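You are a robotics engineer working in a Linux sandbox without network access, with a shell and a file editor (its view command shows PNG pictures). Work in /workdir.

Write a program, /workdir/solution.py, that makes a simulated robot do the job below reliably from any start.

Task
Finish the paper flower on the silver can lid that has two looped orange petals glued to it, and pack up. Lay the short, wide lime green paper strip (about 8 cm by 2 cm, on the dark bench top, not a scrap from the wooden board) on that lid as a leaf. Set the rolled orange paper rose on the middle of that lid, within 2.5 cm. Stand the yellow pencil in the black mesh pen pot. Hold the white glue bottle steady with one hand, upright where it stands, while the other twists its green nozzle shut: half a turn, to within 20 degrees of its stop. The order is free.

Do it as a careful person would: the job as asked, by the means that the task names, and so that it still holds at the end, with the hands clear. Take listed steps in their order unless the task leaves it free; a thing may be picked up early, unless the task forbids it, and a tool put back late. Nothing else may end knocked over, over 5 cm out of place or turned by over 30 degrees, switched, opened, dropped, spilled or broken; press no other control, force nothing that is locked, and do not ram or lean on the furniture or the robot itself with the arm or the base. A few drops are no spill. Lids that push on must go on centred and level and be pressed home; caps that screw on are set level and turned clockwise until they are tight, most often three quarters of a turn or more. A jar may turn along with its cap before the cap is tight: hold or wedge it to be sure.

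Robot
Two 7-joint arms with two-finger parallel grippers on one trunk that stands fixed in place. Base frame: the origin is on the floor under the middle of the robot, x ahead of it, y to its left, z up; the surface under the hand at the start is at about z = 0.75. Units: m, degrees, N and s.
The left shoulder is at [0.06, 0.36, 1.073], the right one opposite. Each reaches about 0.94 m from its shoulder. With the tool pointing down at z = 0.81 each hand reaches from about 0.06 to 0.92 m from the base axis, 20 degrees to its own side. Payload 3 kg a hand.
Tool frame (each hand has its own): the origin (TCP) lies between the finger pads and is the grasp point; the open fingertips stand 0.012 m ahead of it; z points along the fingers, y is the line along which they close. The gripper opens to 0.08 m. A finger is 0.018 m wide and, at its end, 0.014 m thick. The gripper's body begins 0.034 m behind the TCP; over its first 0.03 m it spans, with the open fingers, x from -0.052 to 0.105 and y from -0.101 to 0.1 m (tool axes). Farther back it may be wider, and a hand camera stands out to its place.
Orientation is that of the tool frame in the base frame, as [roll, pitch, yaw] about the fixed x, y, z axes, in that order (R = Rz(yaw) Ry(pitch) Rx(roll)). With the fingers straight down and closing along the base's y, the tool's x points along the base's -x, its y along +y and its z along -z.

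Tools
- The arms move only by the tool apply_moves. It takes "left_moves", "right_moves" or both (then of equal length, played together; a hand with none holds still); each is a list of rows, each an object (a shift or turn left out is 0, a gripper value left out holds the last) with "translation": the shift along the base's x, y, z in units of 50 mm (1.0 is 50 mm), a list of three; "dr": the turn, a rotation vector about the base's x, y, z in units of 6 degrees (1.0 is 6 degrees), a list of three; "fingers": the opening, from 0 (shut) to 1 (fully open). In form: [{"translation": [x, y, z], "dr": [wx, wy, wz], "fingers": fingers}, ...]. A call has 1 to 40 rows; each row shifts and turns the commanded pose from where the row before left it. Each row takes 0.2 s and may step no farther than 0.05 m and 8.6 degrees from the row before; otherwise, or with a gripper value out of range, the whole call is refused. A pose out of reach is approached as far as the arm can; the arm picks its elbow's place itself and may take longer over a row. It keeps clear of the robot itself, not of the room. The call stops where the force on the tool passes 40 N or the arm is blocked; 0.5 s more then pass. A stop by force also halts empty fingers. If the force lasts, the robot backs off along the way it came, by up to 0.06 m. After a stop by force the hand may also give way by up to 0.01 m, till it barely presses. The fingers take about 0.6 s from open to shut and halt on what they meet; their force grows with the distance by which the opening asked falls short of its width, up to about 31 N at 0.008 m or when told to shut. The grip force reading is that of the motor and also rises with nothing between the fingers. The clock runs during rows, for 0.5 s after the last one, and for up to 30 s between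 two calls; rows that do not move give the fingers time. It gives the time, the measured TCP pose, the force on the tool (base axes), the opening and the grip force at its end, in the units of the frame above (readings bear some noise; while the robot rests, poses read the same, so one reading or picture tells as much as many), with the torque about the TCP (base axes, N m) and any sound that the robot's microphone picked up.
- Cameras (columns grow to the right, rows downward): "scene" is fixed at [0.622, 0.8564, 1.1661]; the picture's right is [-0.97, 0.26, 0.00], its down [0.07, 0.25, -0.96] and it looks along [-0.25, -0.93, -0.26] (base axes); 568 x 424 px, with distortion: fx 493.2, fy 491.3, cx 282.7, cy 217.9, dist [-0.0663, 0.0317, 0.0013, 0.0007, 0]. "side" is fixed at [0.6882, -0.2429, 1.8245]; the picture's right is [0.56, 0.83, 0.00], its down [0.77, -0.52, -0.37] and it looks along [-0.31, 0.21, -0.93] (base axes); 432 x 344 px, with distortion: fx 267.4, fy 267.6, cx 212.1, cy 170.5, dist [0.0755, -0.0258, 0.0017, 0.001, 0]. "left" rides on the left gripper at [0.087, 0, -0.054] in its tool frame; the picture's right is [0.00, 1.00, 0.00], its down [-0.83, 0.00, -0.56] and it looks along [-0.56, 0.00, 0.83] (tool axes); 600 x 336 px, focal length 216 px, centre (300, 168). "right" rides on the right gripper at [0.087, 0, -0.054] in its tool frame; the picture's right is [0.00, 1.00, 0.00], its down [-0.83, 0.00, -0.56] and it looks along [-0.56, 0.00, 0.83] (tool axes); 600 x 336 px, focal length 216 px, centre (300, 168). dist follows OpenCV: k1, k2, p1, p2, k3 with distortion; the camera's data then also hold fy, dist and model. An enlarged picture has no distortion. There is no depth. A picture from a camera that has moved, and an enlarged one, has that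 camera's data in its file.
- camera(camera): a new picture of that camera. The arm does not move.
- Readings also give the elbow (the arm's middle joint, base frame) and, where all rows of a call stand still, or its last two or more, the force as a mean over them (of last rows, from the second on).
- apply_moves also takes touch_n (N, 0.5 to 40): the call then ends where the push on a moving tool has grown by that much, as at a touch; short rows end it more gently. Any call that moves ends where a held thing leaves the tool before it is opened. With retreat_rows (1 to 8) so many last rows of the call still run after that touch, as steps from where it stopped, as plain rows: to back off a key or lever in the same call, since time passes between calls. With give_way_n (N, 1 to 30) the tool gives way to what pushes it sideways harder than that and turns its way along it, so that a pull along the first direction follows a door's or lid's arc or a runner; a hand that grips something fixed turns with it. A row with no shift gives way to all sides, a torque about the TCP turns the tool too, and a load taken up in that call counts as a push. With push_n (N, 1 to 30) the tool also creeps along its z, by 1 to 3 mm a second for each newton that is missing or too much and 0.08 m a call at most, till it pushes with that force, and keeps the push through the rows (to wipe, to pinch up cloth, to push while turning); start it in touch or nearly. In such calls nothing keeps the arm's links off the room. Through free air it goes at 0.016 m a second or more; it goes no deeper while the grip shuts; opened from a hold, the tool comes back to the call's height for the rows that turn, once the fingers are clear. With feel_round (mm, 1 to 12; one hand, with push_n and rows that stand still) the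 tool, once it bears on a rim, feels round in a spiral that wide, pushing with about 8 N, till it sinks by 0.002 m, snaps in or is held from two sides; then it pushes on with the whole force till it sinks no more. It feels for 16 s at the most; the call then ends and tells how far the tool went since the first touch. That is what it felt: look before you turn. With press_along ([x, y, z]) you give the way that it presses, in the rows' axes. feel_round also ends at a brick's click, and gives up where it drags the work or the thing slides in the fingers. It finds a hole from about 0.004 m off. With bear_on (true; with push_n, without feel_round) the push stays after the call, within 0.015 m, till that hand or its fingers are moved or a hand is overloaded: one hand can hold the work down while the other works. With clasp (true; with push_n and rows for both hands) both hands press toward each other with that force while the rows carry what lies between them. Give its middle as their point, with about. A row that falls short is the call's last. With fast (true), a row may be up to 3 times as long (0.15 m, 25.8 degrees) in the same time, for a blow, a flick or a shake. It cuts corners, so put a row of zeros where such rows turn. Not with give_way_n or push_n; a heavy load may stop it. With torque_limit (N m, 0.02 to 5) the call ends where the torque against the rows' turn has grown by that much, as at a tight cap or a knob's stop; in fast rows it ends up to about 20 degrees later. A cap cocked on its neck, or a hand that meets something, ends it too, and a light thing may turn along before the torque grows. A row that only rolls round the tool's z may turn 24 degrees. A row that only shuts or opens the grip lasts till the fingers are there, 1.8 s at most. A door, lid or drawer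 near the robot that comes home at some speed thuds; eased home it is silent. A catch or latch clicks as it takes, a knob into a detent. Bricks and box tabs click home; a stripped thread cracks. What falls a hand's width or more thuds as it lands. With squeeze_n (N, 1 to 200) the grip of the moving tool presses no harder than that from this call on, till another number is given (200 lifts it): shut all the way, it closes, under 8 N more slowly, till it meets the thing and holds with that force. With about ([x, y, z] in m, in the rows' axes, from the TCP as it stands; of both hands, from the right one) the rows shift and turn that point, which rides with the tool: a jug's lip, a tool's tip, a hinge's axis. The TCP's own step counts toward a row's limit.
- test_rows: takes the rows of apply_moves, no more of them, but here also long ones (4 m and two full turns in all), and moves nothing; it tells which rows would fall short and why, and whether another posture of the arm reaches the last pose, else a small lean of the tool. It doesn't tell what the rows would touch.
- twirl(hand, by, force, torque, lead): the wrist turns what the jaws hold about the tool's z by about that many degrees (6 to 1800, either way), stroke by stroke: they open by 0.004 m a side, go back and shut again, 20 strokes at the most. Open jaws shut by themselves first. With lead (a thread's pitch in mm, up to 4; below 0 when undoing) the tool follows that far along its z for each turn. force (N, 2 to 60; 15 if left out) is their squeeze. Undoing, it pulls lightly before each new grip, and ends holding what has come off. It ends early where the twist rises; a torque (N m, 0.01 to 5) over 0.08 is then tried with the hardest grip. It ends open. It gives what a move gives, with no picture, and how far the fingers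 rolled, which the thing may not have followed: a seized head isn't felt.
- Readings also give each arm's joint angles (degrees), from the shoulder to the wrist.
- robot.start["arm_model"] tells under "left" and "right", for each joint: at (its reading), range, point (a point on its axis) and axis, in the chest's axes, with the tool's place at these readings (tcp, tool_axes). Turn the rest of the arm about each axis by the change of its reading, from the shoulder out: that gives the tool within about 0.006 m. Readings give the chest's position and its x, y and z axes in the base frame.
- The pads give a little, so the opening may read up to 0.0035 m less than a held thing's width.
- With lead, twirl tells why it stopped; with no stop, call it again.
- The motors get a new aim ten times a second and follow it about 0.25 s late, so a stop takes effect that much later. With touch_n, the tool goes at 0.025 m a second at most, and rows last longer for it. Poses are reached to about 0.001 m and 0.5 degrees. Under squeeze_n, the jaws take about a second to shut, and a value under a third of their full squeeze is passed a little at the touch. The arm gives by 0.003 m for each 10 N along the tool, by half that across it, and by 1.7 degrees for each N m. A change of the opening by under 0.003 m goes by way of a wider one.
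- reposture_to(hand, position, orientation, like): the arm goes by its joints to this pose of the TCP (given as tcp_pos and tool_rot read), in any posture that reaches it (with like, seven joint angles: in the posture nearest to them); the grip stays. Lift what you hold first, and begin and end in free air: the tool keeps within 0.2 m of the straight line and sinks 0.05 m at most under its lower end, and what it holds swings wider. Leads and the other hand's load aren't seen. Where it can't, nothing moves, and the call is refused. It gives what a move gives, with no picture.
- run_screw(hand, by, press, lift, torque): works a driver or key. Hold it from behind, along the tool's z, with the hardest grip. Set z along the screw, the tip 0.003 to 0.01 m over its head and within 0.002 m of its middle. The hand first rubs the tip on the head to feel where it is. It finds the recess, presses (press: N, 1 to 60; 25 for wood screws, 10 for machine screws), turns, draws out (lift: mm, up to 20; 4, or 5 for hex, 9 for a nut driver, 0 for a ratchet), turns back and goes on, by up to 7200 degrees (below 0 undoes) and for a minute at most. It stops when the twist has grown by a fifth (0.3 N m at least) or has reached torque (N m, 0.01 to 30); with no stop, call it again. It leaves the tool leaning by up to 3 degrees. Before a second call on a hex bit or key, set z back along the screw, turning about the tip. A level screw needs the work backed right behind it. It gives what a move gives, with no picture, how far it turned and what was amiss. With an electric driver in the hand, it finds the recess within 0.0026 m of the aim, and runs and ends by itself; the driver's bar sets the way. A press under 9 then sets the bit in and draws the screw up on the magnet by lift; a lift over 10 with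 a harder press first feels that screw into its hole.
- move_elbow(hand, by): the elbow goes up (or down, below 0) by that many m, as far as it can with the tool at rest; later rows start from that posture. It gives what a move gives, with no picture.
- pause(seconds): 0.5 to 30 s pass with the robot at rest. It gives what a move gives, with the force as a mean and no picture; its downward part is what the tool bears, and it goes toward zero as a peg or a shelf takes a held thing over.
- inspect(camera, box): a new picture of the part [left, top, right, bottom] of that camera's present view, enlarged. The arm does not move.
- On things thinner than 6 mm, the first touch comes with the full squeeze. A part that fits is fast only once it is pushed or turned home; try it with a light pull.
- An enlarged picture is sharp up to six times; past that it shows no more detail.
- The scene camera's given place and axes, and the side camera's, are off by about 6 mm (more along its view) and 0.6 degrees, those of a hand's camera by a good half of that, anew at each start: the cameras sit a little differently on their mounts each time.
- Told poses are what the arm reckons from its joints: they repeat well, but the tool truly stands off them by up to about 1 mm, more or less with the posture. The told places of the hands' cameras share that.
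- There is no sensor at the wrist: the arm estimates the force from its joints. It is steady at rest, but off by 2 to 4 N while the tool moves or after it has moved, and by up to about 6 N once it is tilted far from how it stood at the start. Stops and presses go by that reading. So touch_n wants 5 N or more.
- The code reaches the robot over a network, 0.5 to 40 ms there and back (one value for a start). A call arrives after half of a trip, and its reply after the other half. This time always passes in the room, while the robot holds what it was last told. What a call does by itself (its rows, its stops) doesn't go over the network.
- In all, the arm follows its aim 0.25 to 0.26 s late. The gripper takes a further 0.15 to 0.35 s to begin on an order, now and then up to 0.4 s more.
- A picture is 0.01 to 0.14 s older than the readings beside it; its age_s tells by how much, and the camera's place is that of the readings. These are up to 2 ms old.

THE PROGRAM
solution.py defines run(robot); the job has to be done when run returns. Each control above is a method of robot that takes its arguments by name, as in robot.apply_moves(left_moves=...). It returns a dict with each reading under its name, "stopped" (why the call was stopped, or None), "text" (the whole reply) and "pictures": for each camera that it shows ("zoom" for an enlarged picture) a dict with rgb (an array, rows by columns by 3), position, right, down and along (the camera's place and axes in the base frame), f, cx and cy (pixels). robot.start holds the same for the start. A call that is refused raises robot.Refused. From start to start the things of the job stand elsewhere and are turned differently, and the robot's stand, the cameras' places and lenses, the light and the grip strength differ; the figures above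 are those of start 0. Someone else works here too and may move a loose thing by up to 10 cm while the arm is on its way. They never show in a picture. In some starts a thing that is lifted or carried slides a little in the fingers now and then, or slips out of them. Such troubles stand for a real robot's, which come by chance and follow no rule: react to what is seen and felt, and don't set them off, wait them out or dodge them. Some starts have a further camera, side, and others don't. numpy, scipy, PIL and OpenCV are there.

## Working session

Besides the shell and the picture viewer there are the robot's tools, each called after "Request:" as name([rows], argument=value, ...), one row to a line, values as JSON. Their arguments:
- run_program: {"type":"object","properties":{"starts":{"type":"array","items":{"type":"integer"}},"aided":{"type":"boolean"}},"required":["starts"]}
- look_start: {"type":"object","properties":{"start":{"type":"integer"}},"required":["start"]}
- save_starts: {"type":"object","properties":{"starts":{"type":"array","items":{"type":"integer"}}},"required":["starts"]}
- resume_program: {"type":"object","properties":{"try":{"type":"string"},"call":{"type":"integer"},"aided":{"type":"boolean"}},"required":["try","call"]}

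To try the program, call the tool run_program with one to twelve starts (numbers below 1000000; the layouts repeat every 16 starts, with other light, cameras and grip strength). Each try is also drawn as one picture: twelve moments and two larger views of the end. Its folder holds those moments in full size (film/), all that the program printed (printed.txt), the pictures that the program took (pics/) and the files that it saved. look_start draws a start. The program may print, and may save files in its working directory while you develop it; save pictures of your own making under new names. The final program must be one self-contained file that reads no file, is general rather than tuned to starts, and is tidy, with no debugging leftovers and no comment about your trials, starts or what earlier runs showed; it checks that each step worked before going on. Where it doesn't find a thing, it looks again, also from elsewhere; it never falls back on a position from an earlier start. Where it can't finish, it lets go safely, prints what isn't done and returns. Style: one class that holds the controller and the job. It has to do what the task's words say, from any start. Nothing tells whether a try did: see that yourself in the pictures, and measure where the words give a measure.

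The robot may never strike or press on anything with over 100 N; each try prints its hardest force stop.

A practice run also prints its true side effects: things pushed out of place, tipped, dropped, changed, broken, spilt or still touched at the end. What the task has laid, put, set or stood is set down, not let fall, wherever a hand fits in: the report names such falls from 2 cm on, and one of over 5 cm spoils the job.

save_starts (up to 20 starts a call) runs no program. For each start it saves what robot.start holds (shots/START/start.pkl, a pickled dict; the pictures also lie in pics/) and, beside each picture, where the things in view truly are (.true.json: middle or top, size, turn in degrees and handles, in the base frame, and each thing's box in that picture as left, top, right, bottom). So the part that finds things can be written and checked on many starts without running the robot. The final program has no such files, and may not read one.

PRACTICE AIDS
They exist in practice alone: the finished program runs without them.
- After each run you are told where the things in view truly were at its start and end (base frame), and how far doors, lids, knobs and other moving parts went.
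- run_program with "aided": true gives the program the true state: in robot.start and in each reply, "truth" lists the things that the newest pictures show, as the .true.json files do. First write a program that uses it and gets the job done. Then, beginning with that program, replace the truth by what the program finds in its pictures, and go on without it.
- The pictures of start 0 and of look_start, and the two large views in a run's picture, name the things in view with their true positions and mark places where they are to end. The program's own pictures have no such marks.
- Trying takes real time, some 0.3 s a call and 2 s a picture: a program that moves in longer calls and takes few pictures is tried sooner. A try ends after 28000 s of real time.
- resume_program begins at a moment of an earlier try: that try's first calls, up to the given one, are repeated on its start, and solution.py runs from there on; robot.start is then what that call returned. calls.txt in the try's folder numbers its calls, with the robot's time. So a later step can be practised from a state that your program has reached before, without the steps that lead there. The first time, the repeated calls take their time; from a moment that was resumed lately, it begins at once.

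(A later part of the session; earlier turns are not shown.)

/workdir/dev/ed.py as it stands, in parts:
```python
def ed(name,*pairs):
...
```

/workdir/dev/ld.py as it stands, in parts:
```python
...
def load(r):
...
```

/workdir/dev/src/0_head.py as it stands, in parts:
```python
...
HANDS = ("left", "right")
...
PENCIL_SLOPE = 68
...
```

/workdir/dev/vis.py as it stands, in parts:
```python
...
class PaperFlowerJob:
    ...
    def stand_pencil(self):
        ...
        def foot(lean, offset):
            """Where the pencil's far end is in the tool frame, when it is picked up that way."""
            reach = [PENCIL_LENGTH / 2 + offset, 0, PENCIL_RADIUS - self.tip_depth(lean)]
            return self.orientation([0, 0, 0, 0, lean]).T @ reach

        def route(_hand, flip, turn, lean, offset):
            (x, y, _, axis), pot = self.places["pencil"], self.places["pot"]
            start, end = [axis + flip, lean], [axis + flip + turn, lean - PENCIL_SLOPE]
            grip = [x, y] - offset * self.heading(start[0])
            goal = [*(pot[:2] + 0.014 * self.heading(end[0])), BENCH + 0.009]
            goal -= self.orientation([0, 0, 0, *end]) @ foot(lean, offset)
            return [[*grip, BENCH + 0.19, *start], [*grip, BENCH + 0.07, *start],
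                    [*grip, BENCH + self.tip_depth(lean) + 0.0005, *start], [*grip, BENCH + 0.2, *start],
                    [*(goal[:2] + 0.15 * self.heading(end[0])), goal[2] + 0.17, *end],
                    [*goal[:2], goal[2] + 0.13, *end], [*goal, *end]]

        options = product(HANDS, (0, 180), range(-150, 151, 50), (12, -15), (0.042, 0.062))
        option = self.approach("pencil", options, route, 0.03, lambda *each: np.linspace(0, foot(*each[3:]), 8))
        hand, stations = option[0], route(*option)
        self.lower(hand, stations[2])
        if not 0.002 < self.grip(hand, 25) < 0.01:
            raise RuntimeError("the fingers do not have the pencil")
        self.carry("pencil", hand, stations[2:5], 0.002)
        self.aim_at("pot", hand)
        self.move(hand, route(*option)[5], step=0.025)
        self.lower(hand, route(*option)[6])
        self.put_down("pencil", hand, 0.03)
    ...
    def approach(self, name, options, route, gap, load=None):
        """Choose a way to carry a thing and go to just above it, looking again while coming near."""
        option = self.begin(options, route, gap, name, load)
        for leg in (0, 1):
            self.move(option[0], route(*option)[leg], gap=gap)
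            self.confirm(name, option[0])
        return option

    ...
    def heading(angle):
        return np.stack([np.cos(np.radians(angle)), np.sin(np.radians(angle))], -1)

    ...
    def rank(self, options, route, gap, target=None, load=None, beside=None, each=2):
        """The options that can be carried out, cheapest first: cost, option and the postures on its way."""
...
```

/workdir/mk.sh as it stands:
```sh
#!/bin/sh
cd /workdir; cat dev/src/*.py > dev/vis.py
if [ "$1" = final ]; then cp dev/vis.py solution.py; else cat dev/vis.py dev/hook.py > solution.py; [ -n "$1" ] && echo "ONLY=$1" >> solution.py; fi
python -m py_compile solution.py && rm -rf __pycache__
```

```bash
cd /workdir && cat dev/src/3_eyes.py dev/src/4_tail.py
```

```text
    # ------------------------------------------------------------------ pictures

    def shot(self, hand, picture=None):
        """A picture of a hand's camera, with the hand's pose and opening."""
        if picture is None:
            picture = self.robot.camera(camera=hand)["pictures"][hand]
        return {
            "hand": hand, "rgb": picture["rgb"], "f": picture["f"],
            "centre": np.array([picture["cx"], picture["cy"]]) - 0.5,
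            "position": np.array(picture["position"]),
            "axes": np.array([picture["right"], picture["down"], picture["along"]]),
            "tcp": self.position(hand), "tool": self.rotation(hand), "gap": self.gap(hand),
        }

    def calibrate(self, hand, shots):
        """Find how the camera sits on its mount from the open fingers, and its colours from the bench."""
        axes = shots[0]["axes"] @ shots[0]["tool"]
        lens = dict(shots[0], position=CAMERA, axes=axes)
        points, normals = [], []
        for (first, last, count), side in product(FINGER_EDGES, (1, -1)):
            edge = np.linspace(first, last, count) * [1, side, 1]
            pixels = self.project(lens, edge)
            along = (pixels[-1] - pixels[0]) / np.linalg.norm(pixels[-1] - pixels[0])
            points += list(edge)
            normals += [side * np.array([along[1], -along[0]])] * count
        points, normals = np.array(points), np.array(normals)
        shift = np.zeros(3)
        for step, count, blur in ((0.001, 11, 1.5), (0.0003, 4, 0.8), (0.0001, 3, 0.6)):
            shifts = shift + step * np.array(list(product(range(-count, count + 1), repeat=3)))
            pixels = self.project(lens, points - shifts[:, None])
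            score = 0
            for shot in shots:
                grey = cv2.GaussianBlur(np.log(shot["rgb"].mean(2, dtype=np.float32) + 10), (0, 0), blur)
                contrast = self.sample(grey, pixels + blur * normals) - self.sample(grey, pixels - blur * normals)
                score = score + np.clip(contrast, -0.1, 0.6).mean(1)
            shift = shifts[np.argmax(score)]
        self.camera_shift[hand] = shift

        pixels = np.concatenate([shot["rgb"][:220].reshape(-1, 3) for shot in shots]).astype(np.float32)
        high, low = pixels.max(1), pixels.min(1)
        bench = np.median(pixels[(low > 0.7 * high) & (high > 20) & (high < 115)], axis=0)
        self.colour_gain[hand] = (np.array([1.03, 1.0, 0.98]) / bench).astype(np.float32)

    def view(self, shot):
        """The shot with its camera's true place and a mask for each colour; the bench has brightness 1."""
        hand = shot["hand"]
        view = dict(shot, position=shot["position"] + shot["tool"] @ self.camera_shift[hand])
        rgb = cv2.GaussianBlur(shot["rgb"] * self.colour_gain[hand], (0, 0), 0.6)
        hue, tint, light = cv2.split(cv2.cvtColor(rgb, cv2.COLOR_RGB2HSV))
        valid = np.ones(hue.shape, np.uint8)
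        for side in (1, -1):
            finger = np.array([[x, side * (shot["gap"] / 2 + y), z] for x in (-0.011, 0.011)
                               for y, z in ((-0.001, 0.013), (0.016, 0.013), (-0.001, -0.04), (0.03, -0.03))])
            outline = self.project(view, shot["tcp"] + finger @ shot["tool"].T)
            cv2.fillConvexPoly(valid, cv2.convexHull(outline.astype(np.int32)), 0)
        light /= np.clip(np.median(light[(tint < 0.3) & (light < 2.5)]), 0.8, 1.8)
        masks = {
            "valid": valid,
            "dark": (tint < 0.38) & (light < 2.0),
            "pale": (tint < 0.3) & (light > 1.4),
            "silver": (tint < 0.22) & (light > 0.8),
            "lime": (hue > 60) & (hue < 90) & (tint > 0.38) & (light > 1.3),
            "green": (hue > 90) & (hue < 175) & (tint > 0.35),
            "orange": (hue > 12) & (hue < 37) & (tint > 0.64),
            "amber": (hue + 100 * tint > 110) & (hue > 12) & (hue < 41) & (tint > 0.7),
            "yellow": (hue > 20) & (hue < 54) & (tint > 0.25) & (light > 1.25),
            "wood": (hue > 37) & (hue < 57) & (tint > 0.22) & (tint < 0.7) & (light > 1.0),
            "beige": (hue > 30) & (hue < 85) & (tint > 0.1) & (tint < 0.42) & (light > 1.2),
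        }
        masks["orange"] |= masks["amber"]
        view.update({name: (mask * valid).astype(np.float32) for name, mask in masks.items()})
        view["light"] = np.log(light + 0.2)
        return view

    def look(self, hand):
        return self.view(self.shot(hand))

    def zoom(self, view, point, half_width):
        """An enlarged view of the surroundings of a point."""
        height, width = view["rgb"].shape[:2]
        depth = (point - view["position"]) @ view["axes"][2]
        half = np.array([width / height, 1]) * half_width * view["f"] / depth
        middle = self.project(view, point)
        box = np.clip(np.r_[middle - half, middle + half], 0, [width, height] * 2)
        reply = self.robot.inspect(camera=view["hand"], box=[int(edge) for edge in box])
        return self.view(self.shot(view["hand"], reply["pictures"]["zoom"]))

    @staticmethod
    def project(view, points):
        local = (points - view["position"]) @ view["axes"].T
        return local[..., :2] / np.maximum(local[..., 2:], 1e-3) * view["f"] + view["centre"]

    @staticmethod
    def sample(image, pixels):
        return cv2.remap(image, pixels.astype(np.float32), None, cv2.INTER_LINEAR)

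    @staticmethod
    def grid(low, high, step):
        """The x and y of the cells of a level map."""
        return np.stack(np.meshgrid(*[np.arange(a, b, step) for a, b in zip(low, high)], indexing="ij"), -1)

    @staticmethod
    def cell(grid):
        return grid[1, 0, 0] - grid[0, 0, 0]

    def level_map(self, view, layer, grid, z):
        """A layer of a view as it would look from above if it all lay at the height z."""
        return self.sample(view[layer], self.project(view, np.dstack([grid, np.full(grid.shape[:2], z)])))

    def ring(self, grid, inner, outer):
        """A ring-shaped averaging kernel, and the bearing of each of its cells in radians."""
        step = self.cell(grid)
        x, y = np.mgrid[(slice(-int(outer / step) - 1, int(outer / step) + 2),) * 2] * step
        radius = np.hypot(x, y)
        kernel = np.clip((outer - radius) / step + 0.5, 0, 1) * np.clip((radius - inner) / step + 1, 0, 1)
        return (kernel / kernel.sum()).astype(np.float32), np.arctan2(y, x).astype(np.float32)

    def share(self, views, colour, grid, z, inner, outer):
        """For each cell, the share of a colour in the level ring around it."""
        kernel, _ = self.ring(grid, inner, outer)
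        hits, seen = (cv2.filter2D(sum(self.level_map(view, layer, grid, z) for view in views), -1, kernel)
                      for layer in (colour, "valid"))
        return hits / np.maximum(seen, 0.7)

    def roundness(self, views, grid, z, radius, slack):
        """For each cell, how well the edges at that radius run round it, be they light or dark."""
        kernel, bearing = self.ring(grid, radius - slack, radius + slack)
        score, seen = 0, 0
        for view in views:
            valid = cv2.erode(self.level_map(view, "valid", grid, z), np.ones((5, 5)))
            dx, dy = np.gradient(cv2.GaussianBlur(self.level_map(view, "light", grid, z), (0, 0), 0.7))
            weight = valid / (dx ** 2 + dy ** 2 + 0.03 ** 2)
            score = score + cv2.filter2D((dx ** 2 - dy ** 2) * weight, -1, kernel * np.cos(2 * bearing))
            score = score + cv2.filter2D(2 * dx * dy * weight, -1, kernel * np.sin(2 * bearing))
            seen = seen + cv2.filter2D(valid, -1, kernel)
        return score / np.maximum(seen, 0.8)

    def around(self, views, colour, centre, z, radii):
        """The share of a colour at each whole degree of bearing round a centre."""
        spokes = centre[:2] + self.heading(np.arange(360))[:, None] * np.array(radii)[:, None]
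        hits, seen = (sum(self.level_map(view, layer, spokes, z) for view in views).mean(1)
                      for layer in (colour, "valid"))
        return hits / np.maximum(seen, 0.5)

    @staticmethod
    def main_bearing(profile, fold):
        """The bearing in which a profile peaks; with fold 2, the axis of two opposite peaks."""
        return np.degrees(np.angle(profile @ np.exp(1j * fold * np.radians(np.arange(360))))) / fold

    @staticmethod
    def peak(score, grid):
        best = np.unravel_index(np.argmax(score), score.shape)
        return score[best], grid[best]

    @staticmethod
    def disc(radius):
        return cv2.getStructuringElement(cv2.MORPH_ELLIPSE, (2 * round(radius) + 1,) * 2)

    def bars(self, mask, grid, least_area):
        """Each blob of a mask with its middle, direction, length and mean width."""
        step = self.cell(grid)
        count, labels, stats, _ = cv2.connectedComponentsWithStats(mask.astype(np.uint8))
        for label, area in enumerate(stats[:count, cv2.CC_STAT_AREA] * step ** 2):
            if label and area > least_area:
                blob = labels == label
                mean = grid[blob].mean(0)
                along = np.linalg.eigh(np.cov(grid[blob].T))[1][:, 1]
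                first, last = np.percentile((grid[blob] - mean) @ along, [1, 99])
                length = last - first + step
                yield blob, mean + along * (first + last) / 2, np.degrees(np.arctan2(*along[::-1])), length, area / length

    @staticmethod
    def lookup(area_map, points):
        """The values of a level or solid map of the whole work area at some points."""
        index = (points[..., :2] - WORK_AREA[0]) / (WORK_AREA[1] - WORK_AREA[0]) * area_map.shape[:2]
        if area_map.ndim == 3:
            index = np.concatenate([index, (points[..., 2:] - BENCH) / VOXEL - 1], -1)
        index = np.clip(np.round(index).astype(int), 0, np.array(area_map.shape) - 1)
        return area_map[tuple(np.moveaxis(index, -1, 0))]

    # ------------------------------------------------------------------ finding things
    # The finder of each thing returns a score, 1 for a perfect match, and a place.

    def lime_paper(self, view, grid, level):
        """A level map of the lime paper, without the scraps of the board."""
        lime = self.level_map(view, "lime", grid, level + 0.001) > 0.5
        if level == BOARD:
            lime &= ~self.lookup(self.scraps, grid)
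        return cv2.morphologyEx(lime.astype(np.uint8), cv2.MORPH_CLOSE, self.disc(0.004 / self.cell(grid)))

    def find_strip(self, views, grid):
        """A lime bar of the strip's size on the dark bench or, once it has been carried, on the board."""
        step, best = self.cell(grid), (0.0, None)
        expected, levels = (STRIP_LENGTH - 0.012, (BENCH, BOARD)) if "strip" in self.lifted else (STRIP_LENGTH, (BENCH,))
        for view, level in product(views, levels):
            dark = self.level_map(view, "dark", grid, level)
            for blob, middle, angle, length, width in self.bars(self.lime_paper(view, grid, level), grid, 0.0005):
                border = cv2.dilate(blob.astype(np.uint8), self.disc(0.012 / step)) > blob
                on_board = self.lookup(self.board, middle)
                if on_board != (level == BOARD) or not (on_board or dark[border].mean() > 0.4):
                    continue
                score = 1 - abs(length - expected) / 0.08 - abs(width - STRIP_WIDTH) / 0.04
                if score > best[0]:
                    best = score, np.array([*middle, level, angle])
        return best

    def find_pleat(self, view):
        """How far from the strip's middle, along it, the pleat of an earlier pinch stands."""
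        x, y, level, axis = self.places["strip"]
        run = np.arange(-0.028, 0.028, 0.0005)
        lines = [x, y] + run[:, None, None] * self.heading(axis) + np.outer([-0.004, 0, 0.004], self.heading(axis + 90))
        light = self.level_map(self.zoom(view, np.array([x, y, level]), 0.05), "light", lines, level + 0.003)
        return run[np.argmax(ndimage.gaussian_filter1d(np.abs(np.gradient(light.mean(1))), 4))]

    def leaf_shows(self, view):
        """True if lime paper lies on the lid without hanging far over its edge."""
        middle = self.places["lid"][:2]
        grid = self.grid(middle - 0.1, middle + 0.1, 0.001)
        radius = np.linalg.norm(grid - middle, axis=-1)
        return any(radius[blob].min() < 0.036 and radius[blob].max() < 0.064
                   for blob, *_ in self.bars(self.lime_paper(view, grid, BOARD), grid, 0.0001))

    def find_pencil(self, views, grid):
        """A thin yellow bar, measured from end to end against the bench."""
        step, best, z = self.cell(grid), (0.0, None), BENCH + 2 * PENCIL_RADIUS
        for view in views:
            yellow = (self.level_map(view, "yellow", grid, z) > 0.4).astype(np.uint8)
            wide = cv2.morphologyEx(yellow, cv2.MORPH_OPEN, self.disc(0.009 / step))
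            thin = yellow * (1 - cv2.dilate(wide, self.disc(0.005 / step)))
            thin = cv2.morphologyEx(thin, cv2.MORPH_CLOSE, self.disc(0.004 / step))
            for _, middle, angle, length, width in self.bars(thin, grid, 0.0003):
                if length < 0.09 or width > 0.013:
                    continue
                along, across = self.heading(angle), self.heading(angle + 90)
                run = np.arange(-0.11, 0.11, 0.001)
                lines = middle + run[:, None, None] * along + np.array([-0.012, 0, 0.012])[:, None] * across
                light = self.level_map(view, "light", lines, z)
                ridge = (light[:, 1] - light[:, ::2].max(1) > 0.25) | (np.abs(run) < length / 2)
                pieces, _ = ndimage.label(ndimage.binary_closing(ridge, iterations=3))
                ends = run[pieces == pieces[len(run) // 2]][[0, -1]]
                flanks = self.level_map(view, "dark", lines, z)[np.abs(run) < length / 2, ::2].mean()
                score = 0.6 + 0.4 * flanks - abs(ends[1] - ends[0] - PENCIL_LENGTH) / 0.12
                if score > best[0]:
                    best = score, np.array([*(middle + ends.mean() * along), BENCH, angle])
        return best

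    def find_pot(self, views, grid):
        """Two dark circles of the pot's size, one above the other."""
        rim = self.roundness(views, grid, BENCH + POT_HEIGHT - 0.001, POT_RADIUS - 0.001, 0.002)
        foot = self.roundness(views, grid, BENCH + 0.003, POT_RADIUS - 0.002, 0.002)
        dark = self.share(views, "dark", grid, BENCH + POT_HEIGHT / 2, 0, POT_RADIUS)
        score, middle = self.peak((rim + np.minimum(foot, rim)) * np.minimum(dark / 0.7, 1), grid)
        return score, np.array([*middle, BENCH, 0.0])

    def find_bottle(self, views, grid):
        """A green nozzle on a beige collar on a white oval body."""
        nozzle = self.share(views, "green", grid, BENCH + WING_HEIGHT, 0, 0.006)
        collar = self.share(views, "beige", grid, BENCH + COLLAR_HEIGHT - 0.004, 0.009, 0.014)
        body = self.share(views, "pale", grid, BENCH + SHOULDER_HEIGHT, 0.014, 0.026)
        nozzle -= 2 * self.share(views, "green", grid, BENCH + WING_HEIGHT, 0.016, 0.024)
        score, middle = self.peak(nozzle * np.minimum(0.2 + collar / 0.5, 1) * np.minimum(body / 0.25, 1), grid)
        return score, np.array([*middle, BENCH, self.places["bottle"][3] if "bottle" in self.places else 0.0])

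    def measure_bottle(self, view):
        """From right above: the middle of the collar, the axis of the body and that of the nozzle's wings."""
        middle = self.places["bottle"][:2]
        views = [self.zoom(view, np.array([*middle, BENCH + COLLAR_HEIGHT]), 0.034)]
        grid = self.grid(middle - 0.025, middle + 0.025, 0.00025)
        collar = self.share(views, "beige", grid, BENCH + COLLAR_HEIGHT, 0.01, BOTTLE_DEPTH / 2)
        _, middle = self.peak(self.roundness(views, grid, BENCH + COLLAR_HEIGHT, BOTTLE_DEPTH / 2, 0.0004) * collar, grid)
        body = self.around(views, "pale", middle, BENCH + SHOULDER_HEIGHT, np.linspace(0.019, 0.026, 8))
        wings = self.around(views, "green", middle, BENCH + WING_HEIGHT, np.linspace(0.0078, 0.0094, 8))
        wings *= np.roll(wings, 180)
        if wings.max() < 0.2:
            raise RuntimeError("the nozzle's wings do not show")
        return middle, self.main_bearing(np.minimum(body, np.roll(body, 180)), 2), self.main_bearing(wings, 2)

    def find_lid(self, views, grid):
        """A silver disc on the wood with orange at its edge only; its direction is that of the petals."""
        z = BOARD + LID_HEIGHT
        edge = self.share(views, "silver", grid, z, LID_RADIUS - 0.008, LID_RADIUS)
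        wood = self.share(views, "wood", grid, z, LID_RADIUS + 0.001, LID_RADIUS + 0.008)
        petals = self.share(views, "orange", grid, z + 0.015, 0.032, 0.055)
        score = np.minimum(edge * wood, 2 * edge - 0.6) / 0.6 * np.minimum(petals / 0.08, 1)
        inside = sum(self.share(views, colour, grid, z, 0, 0.018) for colour in ("silver", "lime"))
        if "rose" in self.set_down:
            inside += self.share(views, "orange", grid, z + 0.015, 0, 0.018)
        score, middle = self.peak(score * np.minimum(inside / 0.9, 1) ** 2, grid)
        petals = self.around(views, "orange", middle, z + 0.015, np.linspace(0.038, 0.055, 8))
        return score, np.array([*middle, BOARD, self.main_bearing(petals, 1)])

    def find_rose(self, views, grid):
        """A blob of the rose's size with its deep shade of orange, upright or on its side."""
        best = 0.0, None
        for level in (BOARD, BENCH):
            z = level + 0.7 * ROSE_HEIGHT
            score = (self.share(views, "orange", grid, z, 0, ROSE_RADIUS - 0.002)
                     - self.share(views, "orange", grid, z, ROSE_RADIUS + 0.001, ROSE_RADIUS + 0.008))
            score *= np.minimum(self.share(views, "amber", grid, z, 0, 0.7 * ROSE_RADIUS) / 0.55, 1)
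            score *= self.lookup(self.board, grid) == (level == BOARD)
            if "lid" in self.places:
                lid = self.places["lid"]
                score[np.linalg.norm(grid - lid[:2] - 0.045 * self.heading(lid[3]), axis=-1) < 0.028] *= 0.4
            score, middle = self.peak(score, grid)
            if score > best[0]:
                best = score, np.array([*middle, level, 0.0])
        return best

    def tipped_rose(self, view):
        """Seen from above, a rose on its side is narrow: its middle and the way to its base, the brighter end."""
        middle, z = self.places["rose"][:2], self.places["rose"][2] + ROSE_HEIGHT
        grid = self.grid(middle - 0.035, middle + 0.035, 0.001)
        orange = cv2.morphologyEx(self.level_map(view, "orange", grid, z), cv2.MORPH_CLOSE, self.disc(3)) > 0.5
        for blob, middle, angle, _, _ in self.bars(orange, grid, 0.0009):
            if ndimage.distance_transform_edt(blob, 0.001).max() < 0.75 * ROSE_RADIUS:
                across = (grid[blob] - middle) @ self.heading(angle + 90)
                brighter = np.cov(across, self.level_map(view, "light", grid, z)[blob])[0, 1]
                return middle, angle + np.copysign(90, brighter)
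        return None

    def update(self, name, views, near=None):
        """Find a thing in the views, anywhere or near a point, and note its place. True if it shows."""
        # The least score that counts in one near view, and in a search of the whole bench.
        finder, least_near, least_anywhere = {
            "lid": (self.find_lid, 0.5, 0.62), "rose": (self.find_rose, 0.45, 0.3),
            "strip": (self.find_strip, 0.55, 0.55), "pencil": (self.find_pencil, 0.6, 0.6),
            "pot": (self.find_pot, 0.58, 0.88), "bottle": (self.find_bottle, 0.2, 0.45),
        }[name]
        grid = self.grid(*WORK_AREA, 0.002) if near is None else self.grid(near - 0.15, near + 0.15, 0.001)
        score, place = finder(views, grid)
        if score < (least_anywhere if near is None else least_near):
            return False
        if name in self.places and name in ("strip", "pencil"):
            place[3] = self.nearest(place[3], self.places[name][3], 180)
        self.places[name] = place
        return True

    def confirm(self, name, hand, slack=0.015):
        """Look at a thing again and correct its place; give up the move if it is gone or far off."""
        view, before = self.look(hand), self.places[name]
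        if not self.update(name, [view], before[:2]):
            del self.places[name]
            raise RuntimeError(f"the {name} is not where it was")
        change = self.places[name] - before
        if np.linalg.norm(change[:3]) > slack or abs(change[3]) > 20:
            raise RuntimeError(f"the {name} has moved")
        return view

    def tour(self, stations):
        """Shots from the stations, by one hand after the other."""
        shots = []
        for hand in HANDS:
            route = [self.mirrored(station, hand) for station in stations]
            self.begin([(hand,)], lambda _: route, OPEN)
            for station in route:
                self.move(hand, station, gap=OPEN)
                shots.append(self.shot(hand))
        return shots

    def locate(self, *names):
        """Search for those of the things whose place is not known, from more than one side if need be."""
        for stations in (SURVEY, SECOND_SURVEY):
            if any(name not in self.places for name in names):
                views = [self.view(shot) for shot in self.tour(stations)]
                for name in names:
                    if name not in self.places:
                        self.update(name, views)
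        for name in names:
            if name not in self.places:
                raise RuntimeError(f"the {name} is nowhere to be seen")

    def survey(self):
        """Set the cameras right, map the bench and find the things of the job."""
        if self.free_space is not None:
            return
        shots = self.first_shots + self.tour(SURVEY)
        for hand in HANDS:
            self.calibrate(hand, [shot for shot in shots if shot["hand"] == hand])
        views = [self.view(shot) for shot in shots]
        self.map_board(views)
        for name in ("lid", "rose", "strip", "pencil", "pot", "bottle"):
            self.update(name, views[len(self.first_shots):])
        self.map_clutter(views)

    def map_board(self, views):
        """Note where the wooden board is and which lime scraps lie on it."""
        grid = self.grid(*WORK_AREA, 0.004)
        wood = self.share(views, "wood", grid, BOARD, 0, 0.006) > 0.55
        wood = cv2.morphologyEx(wood.astype(np.uint8), cv2.MORPH_OPEN, self.disc(2))
        self.board = ndimage.binary_fill_holes(cv2.morphologyEx(wood, cv2.MORPH_CLOSE, self.disc(18)))
        self.scraps = self.share(views, "lime", grid, BOARD, 0, 0.008) > 0.1

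    def map_clutter(self, views):
        """Space is free where a camera saw bare bench, board or cloth through it; note how far the rest is."""
        grid = self.grid(*WORK_AREA, VOXEL)
        heights = BENCH + VOXEL * np.arange(1, 18)
        free = np.zeros(grid.shape[:2] + heights.shape, bool)
        for view in views:
            rough = cv2.blur(np.abs(view["light"] - cv2.blur(view["light"], (5, 5))), (5, 5)) > 0.06
            for surface, size, top in ((view["dark"] * ~rough, 5, BENCH), (view["wood"], 2, BOARD),
                                       (view["pale"], 18, BENCH + 0.015)):
                bare = dict(view, bare=cv2.morphologyEx(surface, cv2.MORPH_OPEN, self.disc(size)))
                for layer in np.flatnonzero(heights > top):
                    free[..., layer] |= self.level_map(bare, "bare", grid, heights[layer]) > 0.5
        for x, y, _, _ in self.places.values():
            free[np.linalg.norm(grid - [x, y], axis=-1) < 0.06] = True
        free[grid[..., 0] < 0.24] = True
        free[self.lookup(self.board, grid)] &= heights > BOARD + VOXEL / 2
        self.free_space = ndimage.distance_transform_edt(np.logical_or.accumulate(free, axis=-1), VOXEL)


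def run(robot):
    PaperFlowerJob(robot).run()
```

```bash
cd /workdir && cat dev/hook.py; grep -n "" runs/028_start82/log.txt | sed -n '/\[13[0-9] /,/\[16[0-9] /p' | cut -c1-220 | head -70
```

```text
import pickle, time, traceback
np.set_printoptions(precision=3, suppress=True, linewidth=220)
NAMES=dict(lid='can lid with two petals',rose='paper rose',strip='paper strip',pencil='pencil',pot='pen pot',bottle='glue bottle',nozzle='glue nozzle')
class Spy:
    def __init__(s,robot):
        s.r=robot; s.start=robot.start; s.Refused=robot.Refused; s.T={}; s.n=0; s.f=open('log.txt','w'); s.t=0; s.note(robot.start)
    def log(s,*a): print(f'[{s.n} t{s.t:.0f}]',*a,file=s.f,flush=True)
    def note(s,r):
        s.t=r.get('time',s.t); L=s.T.get(NAMES['lid'])
        for t in r.get('truth') or []:
            if t['name']=='paper strip':
                c=np.array(t.get('own_corners',[[0,0,0]]*4)); e=sorted(np.linalg.norm(c-np.roll(c,1,0),axis=1))
                if L and t['centre'][0]>L['centre'][0]+0.03 and t['centre'][1]<L['centre'][1]-0.08: continue
            s.T[t['name']]=t
    def __getattr__(s,k):
        def f(**a):
            s.n+=1
            try: r=getattr(s.r,k)(**a)
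            except s.r.Refused as e: s.log('REFUSED',k,str(e)[:200]); raise
            s.note(r)
            if r.get('stopped') and 'as was asked' not in r['stopped']: s.log('STOP',k,r['stopped'][:300])
            if k=='test_rows' and any('short' in x for x in r): s.log('SHORT',r['text'][:300].replace('\n',' '))
            for key in r:
                if 'sound' in key or 'micro' in key: s.log('SOUND',r[key])
            return r
        return f
class Dev(PaperFlowerJob):
    def __init__(s,robot):
        super().__init__(robot); s.shots=[]
    def shot(s,hand,picture=None):
        x=super().shot(hand,picture)
        if hasattr(s,'shots'): s.shots.append(dict(x,n=s.robot.n,truth=dict(s.robot.T),places={k:v.copy() for k,v in s.places.items()}))
        return x
    def update(s,name,views,near=None):
        F=getattr(PaperFlowerJob,'find_'+name); box={}
        def g(v,gr): box['r']=F(s,v,gr); return box['r']
        setattr(s,'find_'+name,g); ok=super().update(name,views,near); sc,p=box['r']; t=s.robot.T.get(NAMES[name])
        e='' if t is None or p is None else f"err {np.round((p[:2]-t['centre'][:2])*1000,1)} "+' '.join(f'{k} {t[k]}' for k in('tilt','lies_open') if t.get(k))
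        s.robot.log('see',name,ok,f'{sc:.2f}',p,e); return ok
    def begin(s,options,route,gap,target=None,load=None,beside=None):
        o=super().begin(options,route,gap,target,load,beside); s.robot.log('begin',target,o,s.joints(o[0]).round().astype(int),'cost',s.best); return o
    def rank(s,*a,**k):
        r=super().rank(*a,**k); s.best=(round(float(r[0][0]),1),len(r)) if r else None; return r
    def grip(s,hand,force):
        g=super().grip(hand,force); s.robot.log('grip',hand,g,s.readings[hand+'_grip_force'],s.station(hand),s.readings[hand+'_wrist_force']); return g
    def lower(s,hand,station,beyond=0.0,gently=0.008):
        r=super().lower(hand,station,beyond,gently); s.robot.log('lower',r,f'dz {1000*(s.position(hand)[2]-station[2]):.1f} gap',s.gap(hand),s.readings[hand+'_wrist_force']); return r
    def leaf_shows(s,view):
        r=super().leaf_shows(view); s.robot.log('leaf',r); return r
    def stroke(s,*a):
        s.robot.log('stroke from',round(s.nozzle_turn)); super().stroke(*a)
    def find_pleat(s,view):
        r=super().find_pleat(view); s.robot.log('pleat',r); return r
    def read_nozzle(s,view):
        super().read_nozzle(view); T=s.robot.T; b=T.get('glue bottle'); p=s.places['bottle']
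        s.robot.log('nozzle',f'{s.nozzle_turn:.0f}','' if not b else f"true {180-T.get('glue nozzle',{}).get('now',-1):.0f} err {np.round((p[:2]-b['centre'][:2])*1000,1)} axis {s.nearest(p[3]-b['yaw'],0,180):.0f} yaw {b['yaw']} tilt {b['tilt']}")
    def let_go(s):
        s.robot.log('SETBACK',traceback.format_exc(limit=-3).strip().split('\n')[-1][:200],[f.name for f in traceback.extract_tb(__import__('sys').exc_info()[2])]); super().let_go()
    def attempt(s,what,step):
        if ONLY and not any(w in what for w in ONLY): return True
        s.robot.log('==',what); return super().attempt(what,step)
ONLY=()
def run(robot):
    for h in HANDS:
        if h not in robot.start['pictures']: robot.start['pictures'][h]=robot.camera(camera=h)['pictures'][h]
    J=Dev(Spy(robot))
    try: J.run()
    finally:
        J.robot.log('end cpu',round(time.process_time())); pickle.dump(dict(start=robot.start,shots=J.shots),open('shots.pkl','wb'))
43:[132 t190] == lay the strip on the lid
44:[136 t198] begin strip ('right', -0.018, -90, 0.87, (0.033, 225, 65)) [ 21 -22   1 141   0  62 -65] cost (1.2, 104)
45:[138 t199] see strip True 0.86 [  0.429  -0.199   0.75  177.697] err [-1.2  1.2] lies_open 1.0
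46:[140 t200] see strip True 0.91 [  0.429  -0.199   0.75  177.519] err [-0.9  0.6] lies_open 1.0
47:[142 t204] lower True dz 0.7 gap 0.0149 [-1.2, 0.9, -0.6]
48:[144 t206] grip right 0.0015 23.9 [ 0.448 -0.2    0.763 87.4    0.1  ] [-0.7, 0.7, 4.5]
49:[147 t212] DROP strip [ 0.522 -0.177  0.879] 0.0
50:[147 t212] SETBACK RuntimeError: dev drop ['attempt', 'lay_strip', 'carry']
51:[153 t220] begin None ('left',) [  5  -2  10 110   9 105  14] cost (1.4, 2)
52:[162 t231] begin None ('right',) [  3  -2  12 111   9 105  14] cost (1.4, 2)
```

View /workdir/runs/028_start82/film.png

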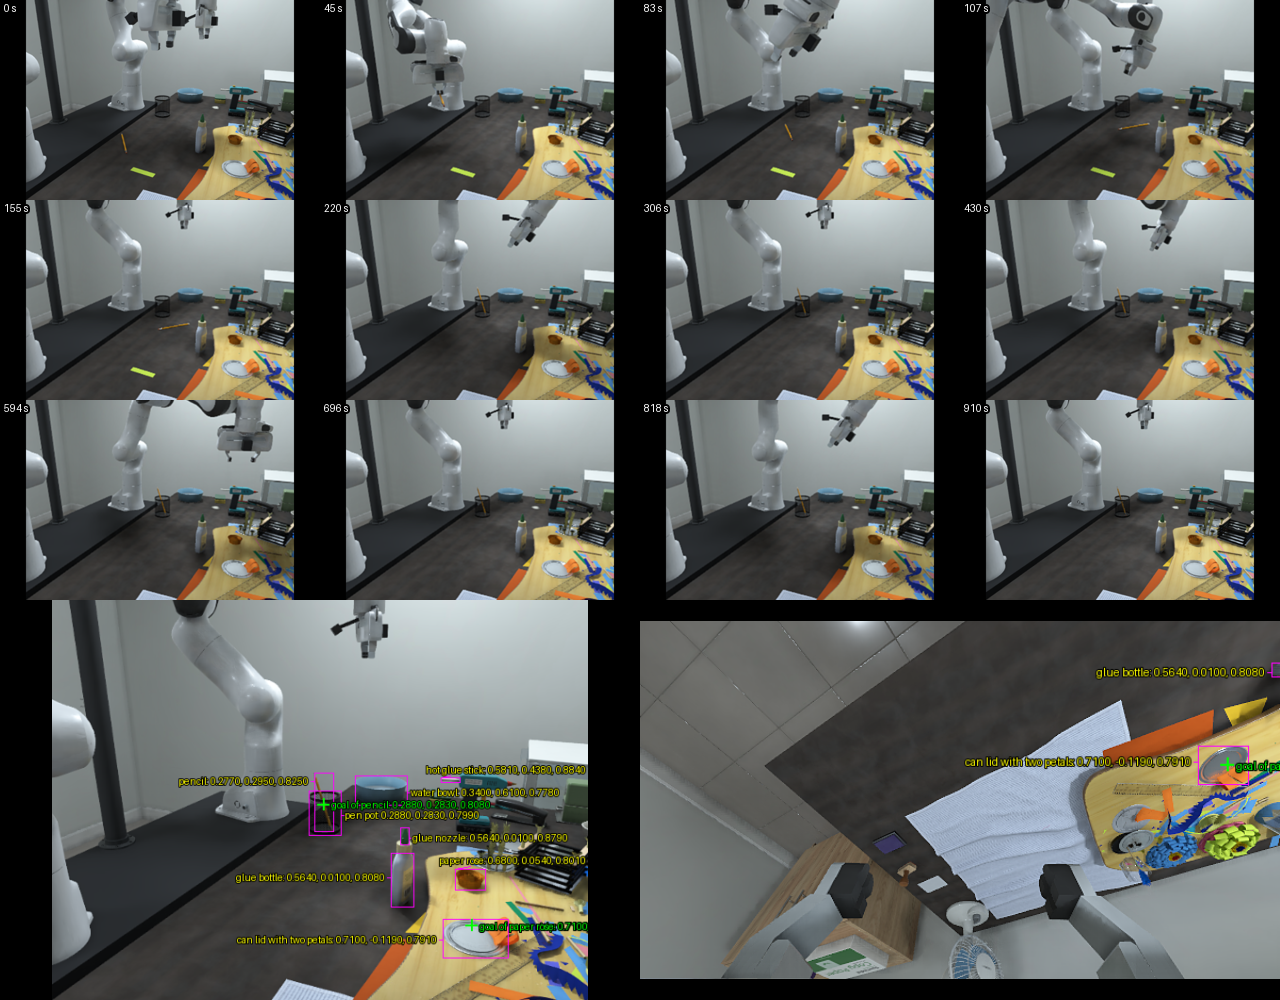

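```bash
cd /workdir && sed -n 49,75p runs/028_start82/log.txt | cut -c1-200; sed -n 140,175p runs/028_start82/calls.txt | cut -c1-220; cat dev/sh.py; cat dev/ld.py
python - <<'E'
import pickle
S=pickle.load(open('runs/028_start82/shots.pkl','rb'))['shots']
for s in S:
    if 135<s['n']<190:
        t=s['truth'].get('paper strip'); print(s['n'],s['hand'],s['tcp'],s['gap'],t['centre'],t.get('lies_open'))
E
```

```text
[147 t212] DROP strip [ 0.522 -0.177  0.879] 0.0
[147 t212] SETBACK RuntimeError: dev drop ['attempt', 'lay_strip', 'carry']
[153 t220] begin None ('left',) [  5  -2  10 110   9 105  14] cost (1.4, 2)
[162 t231] begin None ('right',) [  3  -2  12 111   9 105  14] cost (1.4, 2)
[168 t237] see strip False 0.00 None 
[171 t242] begin None ('left',) [ 18   2  23 109   1  94   5] cost (2.4, 2)
[180 t252] begin None ('right',) [ 21   2  19 109   2  94   5] cost (2.4, 2)
[186 t258] see strip False 0.00 None 
[186 t258] SETBACK RuntimeError: the strip is nowhere to be seen ['attempt', 'lay_strip', 'locate']
[189 t262] begin None ('left',) [  3  -2  12 111   9 104  14] cost (4.4, 2)
[198 t274] begin None ('right',) [  3  -2  11 110   9 105  14] cost (4.4, 2)
[204 t280] see strip False 0.00 None 
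[207 t285] begin None ('left',) [ 19   2  21 109   1  94   5] cost (5.4, 2)
[216 t297] begin None ('right',) [ 19   2  21 109   2  94   5] cost (5.4, 2)
[222 t303] see strip False 0.00 None 
[222 t303] SETBACK RuntimeError: the strip is nowhere to be seen ['attempt', 'lay_strip', 'locate']
[225 t309] begin None ('left',) [  3  -2  11 111   9 105  14] cost (7.4, 2)
[234 t321] begin None ('right',) [  4  -2  11 111   9 104  14] cost (7.4, 2)
[240 t327] see strip False 0.00 None 
[243 t332] begin None ('left',) [ 19   2  21 109   1  94   5] cost (8.4, 2)
[252 t342] begin None ('right',) [ 19   2  21 109   1  94   5] cost (8.4, 2)
[258 t350] see strip False 0.00 None 
[258 t350] SETBACK RuntimeError: the strip is nowhere to be seen ['attempt', 'lay_strip', 'locate']
[261 t354] begin None ('left',) [  4  -2  11 110   9 105  14] cost (10.4, 2)
[270 t365] begin None ('right',) [  4  -2  11 111   9 105  14] cost (10.4, 2)
[276 t372] see strip False 0.00 None 
[279 t377] begin None ('left',) [ 19   2  21 109   1  94   5] cost (11.4, 2)
140 200.4 s camera
141 201.6 s apply_moves
142 203.9 s apply_moves
143 204.9 s apply_moves
144 206.4 s apply_moves
145 208.5 s apply_moves
146 210.6 s apply_moves
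147 211.7 s apply_moves
148 212.8 s apply_moves
149 214.2 s apply_moves
150 215.7 s apply_moves
151 217.7 s reposture_to
152 219.9 s reposture_to
153 219.9 s test_rows
154 221.3 s apply_moves
155 221.3 s camera
156 223.2 s apply_moves
157 223.2 s camera
158 225.9 s apply_moves
159 225.9 s camera
160 228.7 s reposture_to
161 230.8 s reposture_to
162 230.8 s test_rows
163 232.1 s apply_moves
164 232.1 s camera
165 233.8 s apply_moves
166 233.9 s camera
167 236.7 s apply_moves
168 236.7 s camera
169 239.9 s reposture_to
170 242.1 s reposture_to
171 242.1 s test_rows
172 243.4 s apply_moves
173 243.5 s camera
174 245.0 s apply_moves
175 245.0 s camera
import sys,pickle,cv2,numpy as np
# usage: sh.py cols  run:n[:x0,y0,x1,y1] ...
ims=[];C={}
for a in sys.argv[2:]:
    r,n,*b=a.split(':')
    if r not in C: C[r]=pickle.load(open(f'runs/{r}/shots.pkl','rb'))['shots']
    s=[s for s in C[r] if s['n']==int(n)][0]; im=s['rgb'][...,::-1].copy()
    if b: x0,y0,x1,y1=map(int,b[0].split(',')); im=cv2.resize(im[y0:y1,x0:x1],(600,336),interpolation=cv2.INTER_CUBIC)
    cv2.putText(im,a,(3,12),0,.45,(0,255,255),1); ims.append(im)
c=int(sys.argv[1])
while len(ims)%c: ims.append(ims[0]*0)
cv2.imwrite('/tmp/a.png',np.vstack([np.hstack(ims[i:i+c]) for i in range(0,len(ims),c)]))
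import sys,pickle,types
sys.path.insert(0,'dev'); from vis import *
np.set_printoptions(precision=3,suppress=True,linewidth=200)
def load(r):
    d=pickle.load(open(f'runs/{r}/shots.pkl','rb')); J=PaperFlowerJob(types.SimpleNamespace(start=d['start'])); S=d['shots']
    first=J.first_shots+S[:4 if r<'015' else 6]
    for h in HANDS: J.calibrate(h,[s for s in first if s['hand']==h])
    V=[J.view(s) for s in first]; J.map_board(V); J.V=V
    def at(n):
        s=[s for s in S if s['n']==n][0]; J.places={k:v.copy() for k,v in s['places'].items()}; return J.view(s)
    return J,at,S
138 right [ 0.447  -0.1977  0.9302] 0.0149 [0.43, -0.2, 0.75] 1.0
140 right [ 0.4468 -0.1998  0.8048] 0.0149 [0.43, -0.2, 0.75] 1.0
155 left [0.4595 0.2205 1.1305] 0.0798 [-0.772, 0.249, 2.433] 0.36
157 left [0.6005 0.0997 1.1298] 0.0798 [-0.537, 0.973, 2.042] 0.56
159 left [0.6593 0.1992 1.0804] 0.0798 [-0.689, 0.434, 0.66] 0.54
164 right [ 0.4603 -0.2207  1.13  ] 0.0796 [-1.507, 0.051, 0.034] 0.94
166 right [ 0.6002 -0.0996  1.13  ] 0.0796 [-0.665, -0.288, 0.214] 0.63
168 right [ 0.6594 -0.1994  1.0808] 0.0796 [-1.822, -0.45, 0.662] 0.54
173 left [0.4202 0.05   1.0996] 0.0798 [-1.07, -1.58, 1.14] 0.73
175 left [ 5.8040e-01 -1.0000e-04  1.1008e+00] 0.0798 [-0.963, -2.167, 1.466] 0.29
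177 left [0.4194 0.3812 1.0996] 0.0798 [0.021, -2.29, 1.213] 0.31
182 right [ 0.4201 -0.0508  1.1005] 0.0796 [0.021, -2.29, 1.213] 0.31
184 right [5.8120e-01 3.0000e-04 1.0998e+00] 0.0796 [0.021, -2.29, 1.213] 0.31
186 right [ 0.4197 -0.3801  1.0993] 0.0796 [0.021, -2.29, 1.213] 0.31
```

```bash
cd /workdir && cat dev/mc.py; nproc; cat dev/ed.py
```

```text
# Monte Carlo of the planner alone over made-up layouts
exec(open('dev/ld.py').read())
import multiprocessing as mp,time
class Done(Exception): pass
def layout(k):
    g=np.random.default_rng(k); sx,sy=g.choice([0,0.05]),g.choice([-0.05,0,0.05])
    while True:
        P=dict(lid=[0.71+sx,-0.119+sy,0.79,19],strip=[0.43+sx,-0.2+sy,0.75,178],rose=[g.uniform(.64,.7)+sx,g.uniform(-.025,.1)+sy,0.79,0],
          pencil=[g.uniform(.25,.46),g.uniform(-.19,.18),0.75,g.uniform(0,180)],pot=[g.uniform(.24,.47),g.uniform(-.07,.36),0.75,0],bottle=[g.uniform(.23,.57+sx),g.uniform(-.32,.13),0.75,g.uniform(0,180)])
        P={n:np.array(p,float) for n,p in P.items()}; d=lambda a,b:np.linalg.norm(P[a][:2]-P[b][:2])
        if d('pencil','pot')>0.133 and d('pencil','bottle')>0.12 and d('pot','bottle')>0.105 and d('pot','strip')>0.1: return P
def one(k):
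    global J
    if 'J' not in globals(): J=load('016_start12')[0]; J.free_space=None
    J.places=layout(k); J.tried=[]; J.set_down=set(); J.lifted=set(); out={}
    J.locate=lambda *a:None
    def begin(options,route,gap,target=None,load=None,beside=None):
        r=J.rank(options,route,gap,target,load,beside); raise Done((round(r[0][0],1),r[0][1]) if r else None)
    J.begin=begin
    for name in sys.argv[2].split(','):
        if name in('lay_strip','set_rose'): J.places.pop('pencil',None); J.set_down.add('pencil')
        try: getattr(J,name)()
        except Done as e: out[name]=e.args[0]
        except RuntimeError: out[name]=None
    return k,out
if __name__=='__main__':
    t=time.time()
    with mp.Pool(2) as p: O=p.map(one,range(int(sys.argv[1])))
    for name in sys.argv[2].split(','):
        bad=[k for k,o in O if o[name] is None]; print(name,'none',len(bad),bad,'cost',np.percentile([o[name][0] for k,o in O if o[name]],[50,90,100]))
        for k in bad[:6]: print('   ',k,{n:p[[0,1,3]].round(2).tolist() for n,p in layout(k).items() if n in('pencil','pot','bottle','strip')})
    print(time.time()-t)
2
def ed(name,*pairs):
    p='/workdir/dev/src/'+{'h':'0_head','j':'1_job','a':'2_arms','e':'3_eyes'}[name]+'.py'; s=open(p).read()
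    for a,b in zip(pairs[::2],pairs[1::2]):
        if isinstance(a,tuple):
            i=s.index(a[0]); j=s.index(a[1],i) if a[1] else len(s); s=s[:i]+b+s[j:]
        else:
            assert s.count(a)==1,(s.count(a),a); s=s.replace(a,b)
    open(p,'w').write(s)
```

```bash
cd /workdir && sed -e "s/if d('pencil','pot')>0.133 and d('pencil','bottle')>0.12 and/seg=P['pencil'][:2]+np.outer(np.linspace(-.085,.085,18),[np.cos(np.radians(P['pencil'][3])),np.sin(np.radians(P['pencil'][3]))]); ds=lambda n:np.linalg.norm(seg-P[n][:2],axis=1).min()\n        if ds('pot')>0.047 and ds('bottle')>0.03 and min(ds('pot')-0.04,ds('bottle')-0.02)<0.08 and/" dev/mc.py > dev/mc2.py && export OMP_NUM_THREADS=1 OPENBLAS_NUM_THREADS=1 && time python dev/mc2.py 80 stand_pencil
```

```text
stand_pencil none 3 [6, 65, 73] cost [2.5  4.74 8.7 ]
    6 {'strip': [0.43, -0.2, 178.0], 'pencil': [0.45, -0.13, 45.35], 'pot': [0.43, -0.03, 0.0], 'bottle': [0.32, -0.12, 75.3]}
    65 {'strip': [0.43, -0.25, 178.0], 'pencil': [0.36, -0.02, 78.94], 'pot': [0.42, -0.06, 0.0], 'bottle': [0.29, 0.07, 27.18]}
    73 {'strip': [0.48, -0.2, 178.0], 'pencil': [0.46, -0.11, 5.76], 'pot': [0.44, 0.0, 0.0], 'bottle': [0.56, 0.01, 14.26]}
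42.30269455909729
real	0m43.048s
user	1m23.650s
sys	0m0.320s
```

```bash
cd /workdir && python - <<'E'
exec(open('dev/ed.py').read())
ed('j','''        def route(_hand, flip, turn, lean, offset):
            (x, y, _, axis), pot = self.places["pencil"], self.places["pot"]
            start, end = [axis + flip, lean], [axis + flip + turn, lean - PENCIL_SLOPE]
            grip = [x, y] - offset * self.heading(start[0])
''','''        def load(_hand, _flip, _turn, lean, offset, _skew):
            return np.linspace(0, foot(lean, offset), 8)

        def route(_hand, flip, turn, lean, offset, skew):
            (x, y, _, axis), pot = self.places["pencil"], self.places["pot"]
            start, end = [axis + flip + skew, lean], [axis + flip + turn, lean - PENCIL_SLOPE]
            grip = [x, y] - offset * self.heading(axis + flip)
''',
'''        options = product(HANDS, (0, 180), range(-150, 151, 50), (12, -15), (0.042, 0.062))
        option = self.approach("pencil", options, route, 0.03, lambda *each: np.linspace(0, foot(*each[3:]), 8))
''','''        # Where neighbours leave no room for a square grip, the closing fingers swing the pencil into line.
        for skews in ([0], [25, -25]):
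            options = list(product(HANDS, (0, 180), range(-150, 151, 50), (12, -15), (0.042, 0.062), skews))
            if self.rank(options, route, 0.03, "pencil", load):
                break
        option = self.approach("pencil", options, route, 0.03, load)
''')
E
./mk.sh; export OMP_NUM_THREADS=1 OPENBLAS_NUM_THREADS=1 && time python dev/mc2.py 160 stand_pencil; grep -n "see pencil\|begin pencil" runs/028_start86/log.txt | cut -c1-160; sed -n 95,104p runs/028_start86/calls.txt
```

```text
stand_pencil none 2 [65, 144] cost [ 2.5  4.6 11.2]
    65 {'strip': [0.43, -0.25, 178.0], 'pencil': [0.36, -0.02, 78.94], 'pot': [0.42, -0.06, 0.0], 'bottle': [0.29, 0.07, 27.18]}
    144 {'strip': [0.43, -0.15, 178.0], 'pencil': [0.4, 0.1, 86.73], 'pot': [0.35, 0.1, 0.0], 'bottle': [0.38, -0.09, 86.82]}
159.8167586326599
7:[18 t22] see pencil True 1.00 [  0.268  -0.069   0.75  134.124] err [-6.   0.7] 
10:[20 t32] begin pencil ('right', 0, -150, 12, 0.062) [  16  -38   20  150   25   70 -112] cost (3.5, 68)
11:[22 t33] see pencil True 0.98 [  0.274  -0.069   0.75  134.04 ] err [-0.2  1.5] 
12:[24 t34] see pencil True 0.96 [  0.274  -0.07    0.75  133.757] err [0.  0.3] 
21:[60 t83] see pencil True 0.99 [ 0.374 -0.007  0.75  76.799] err [ 0.6 -1. ] tilt 2
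22:[62 t86] begin pencil ('right', 0, -100, 12, 0.042) [ 12 -29  30 145  27  54 -52] cost (2.8, 35)
23:[64 t88] see pencil True 0.98 [ 0.374 -0.005  0.75  76.008] err [0.8 0.8] tilt 2
24:[66 t90] see pencil True 0.97 [ 0.374 -0.005  0.75  75.874] err [0.6 0.9] tilt 2
33:[102 t140] see pencil True 0.98 [   0.383    0.003    0.75  -161.267] err [3.5 1.9] tilt 58
95 133.8 s reposture_to
96 133.8 s test_rows
97 135.8 s apply_moves
98 135.9 s camera
99 137.6 s apply_moves
100 137.6 s camera
101 140.4 s apply_moves
102 140.4 s camera
103 143.8 s reposture_to
104 146.7 s reposture_to
real	2m40.179s
user	5m16.904s
sys	0m0.376s
```

```bash
cd /workdir && ./mk.sh "('pencil',)"
```

```text
(no output)
```

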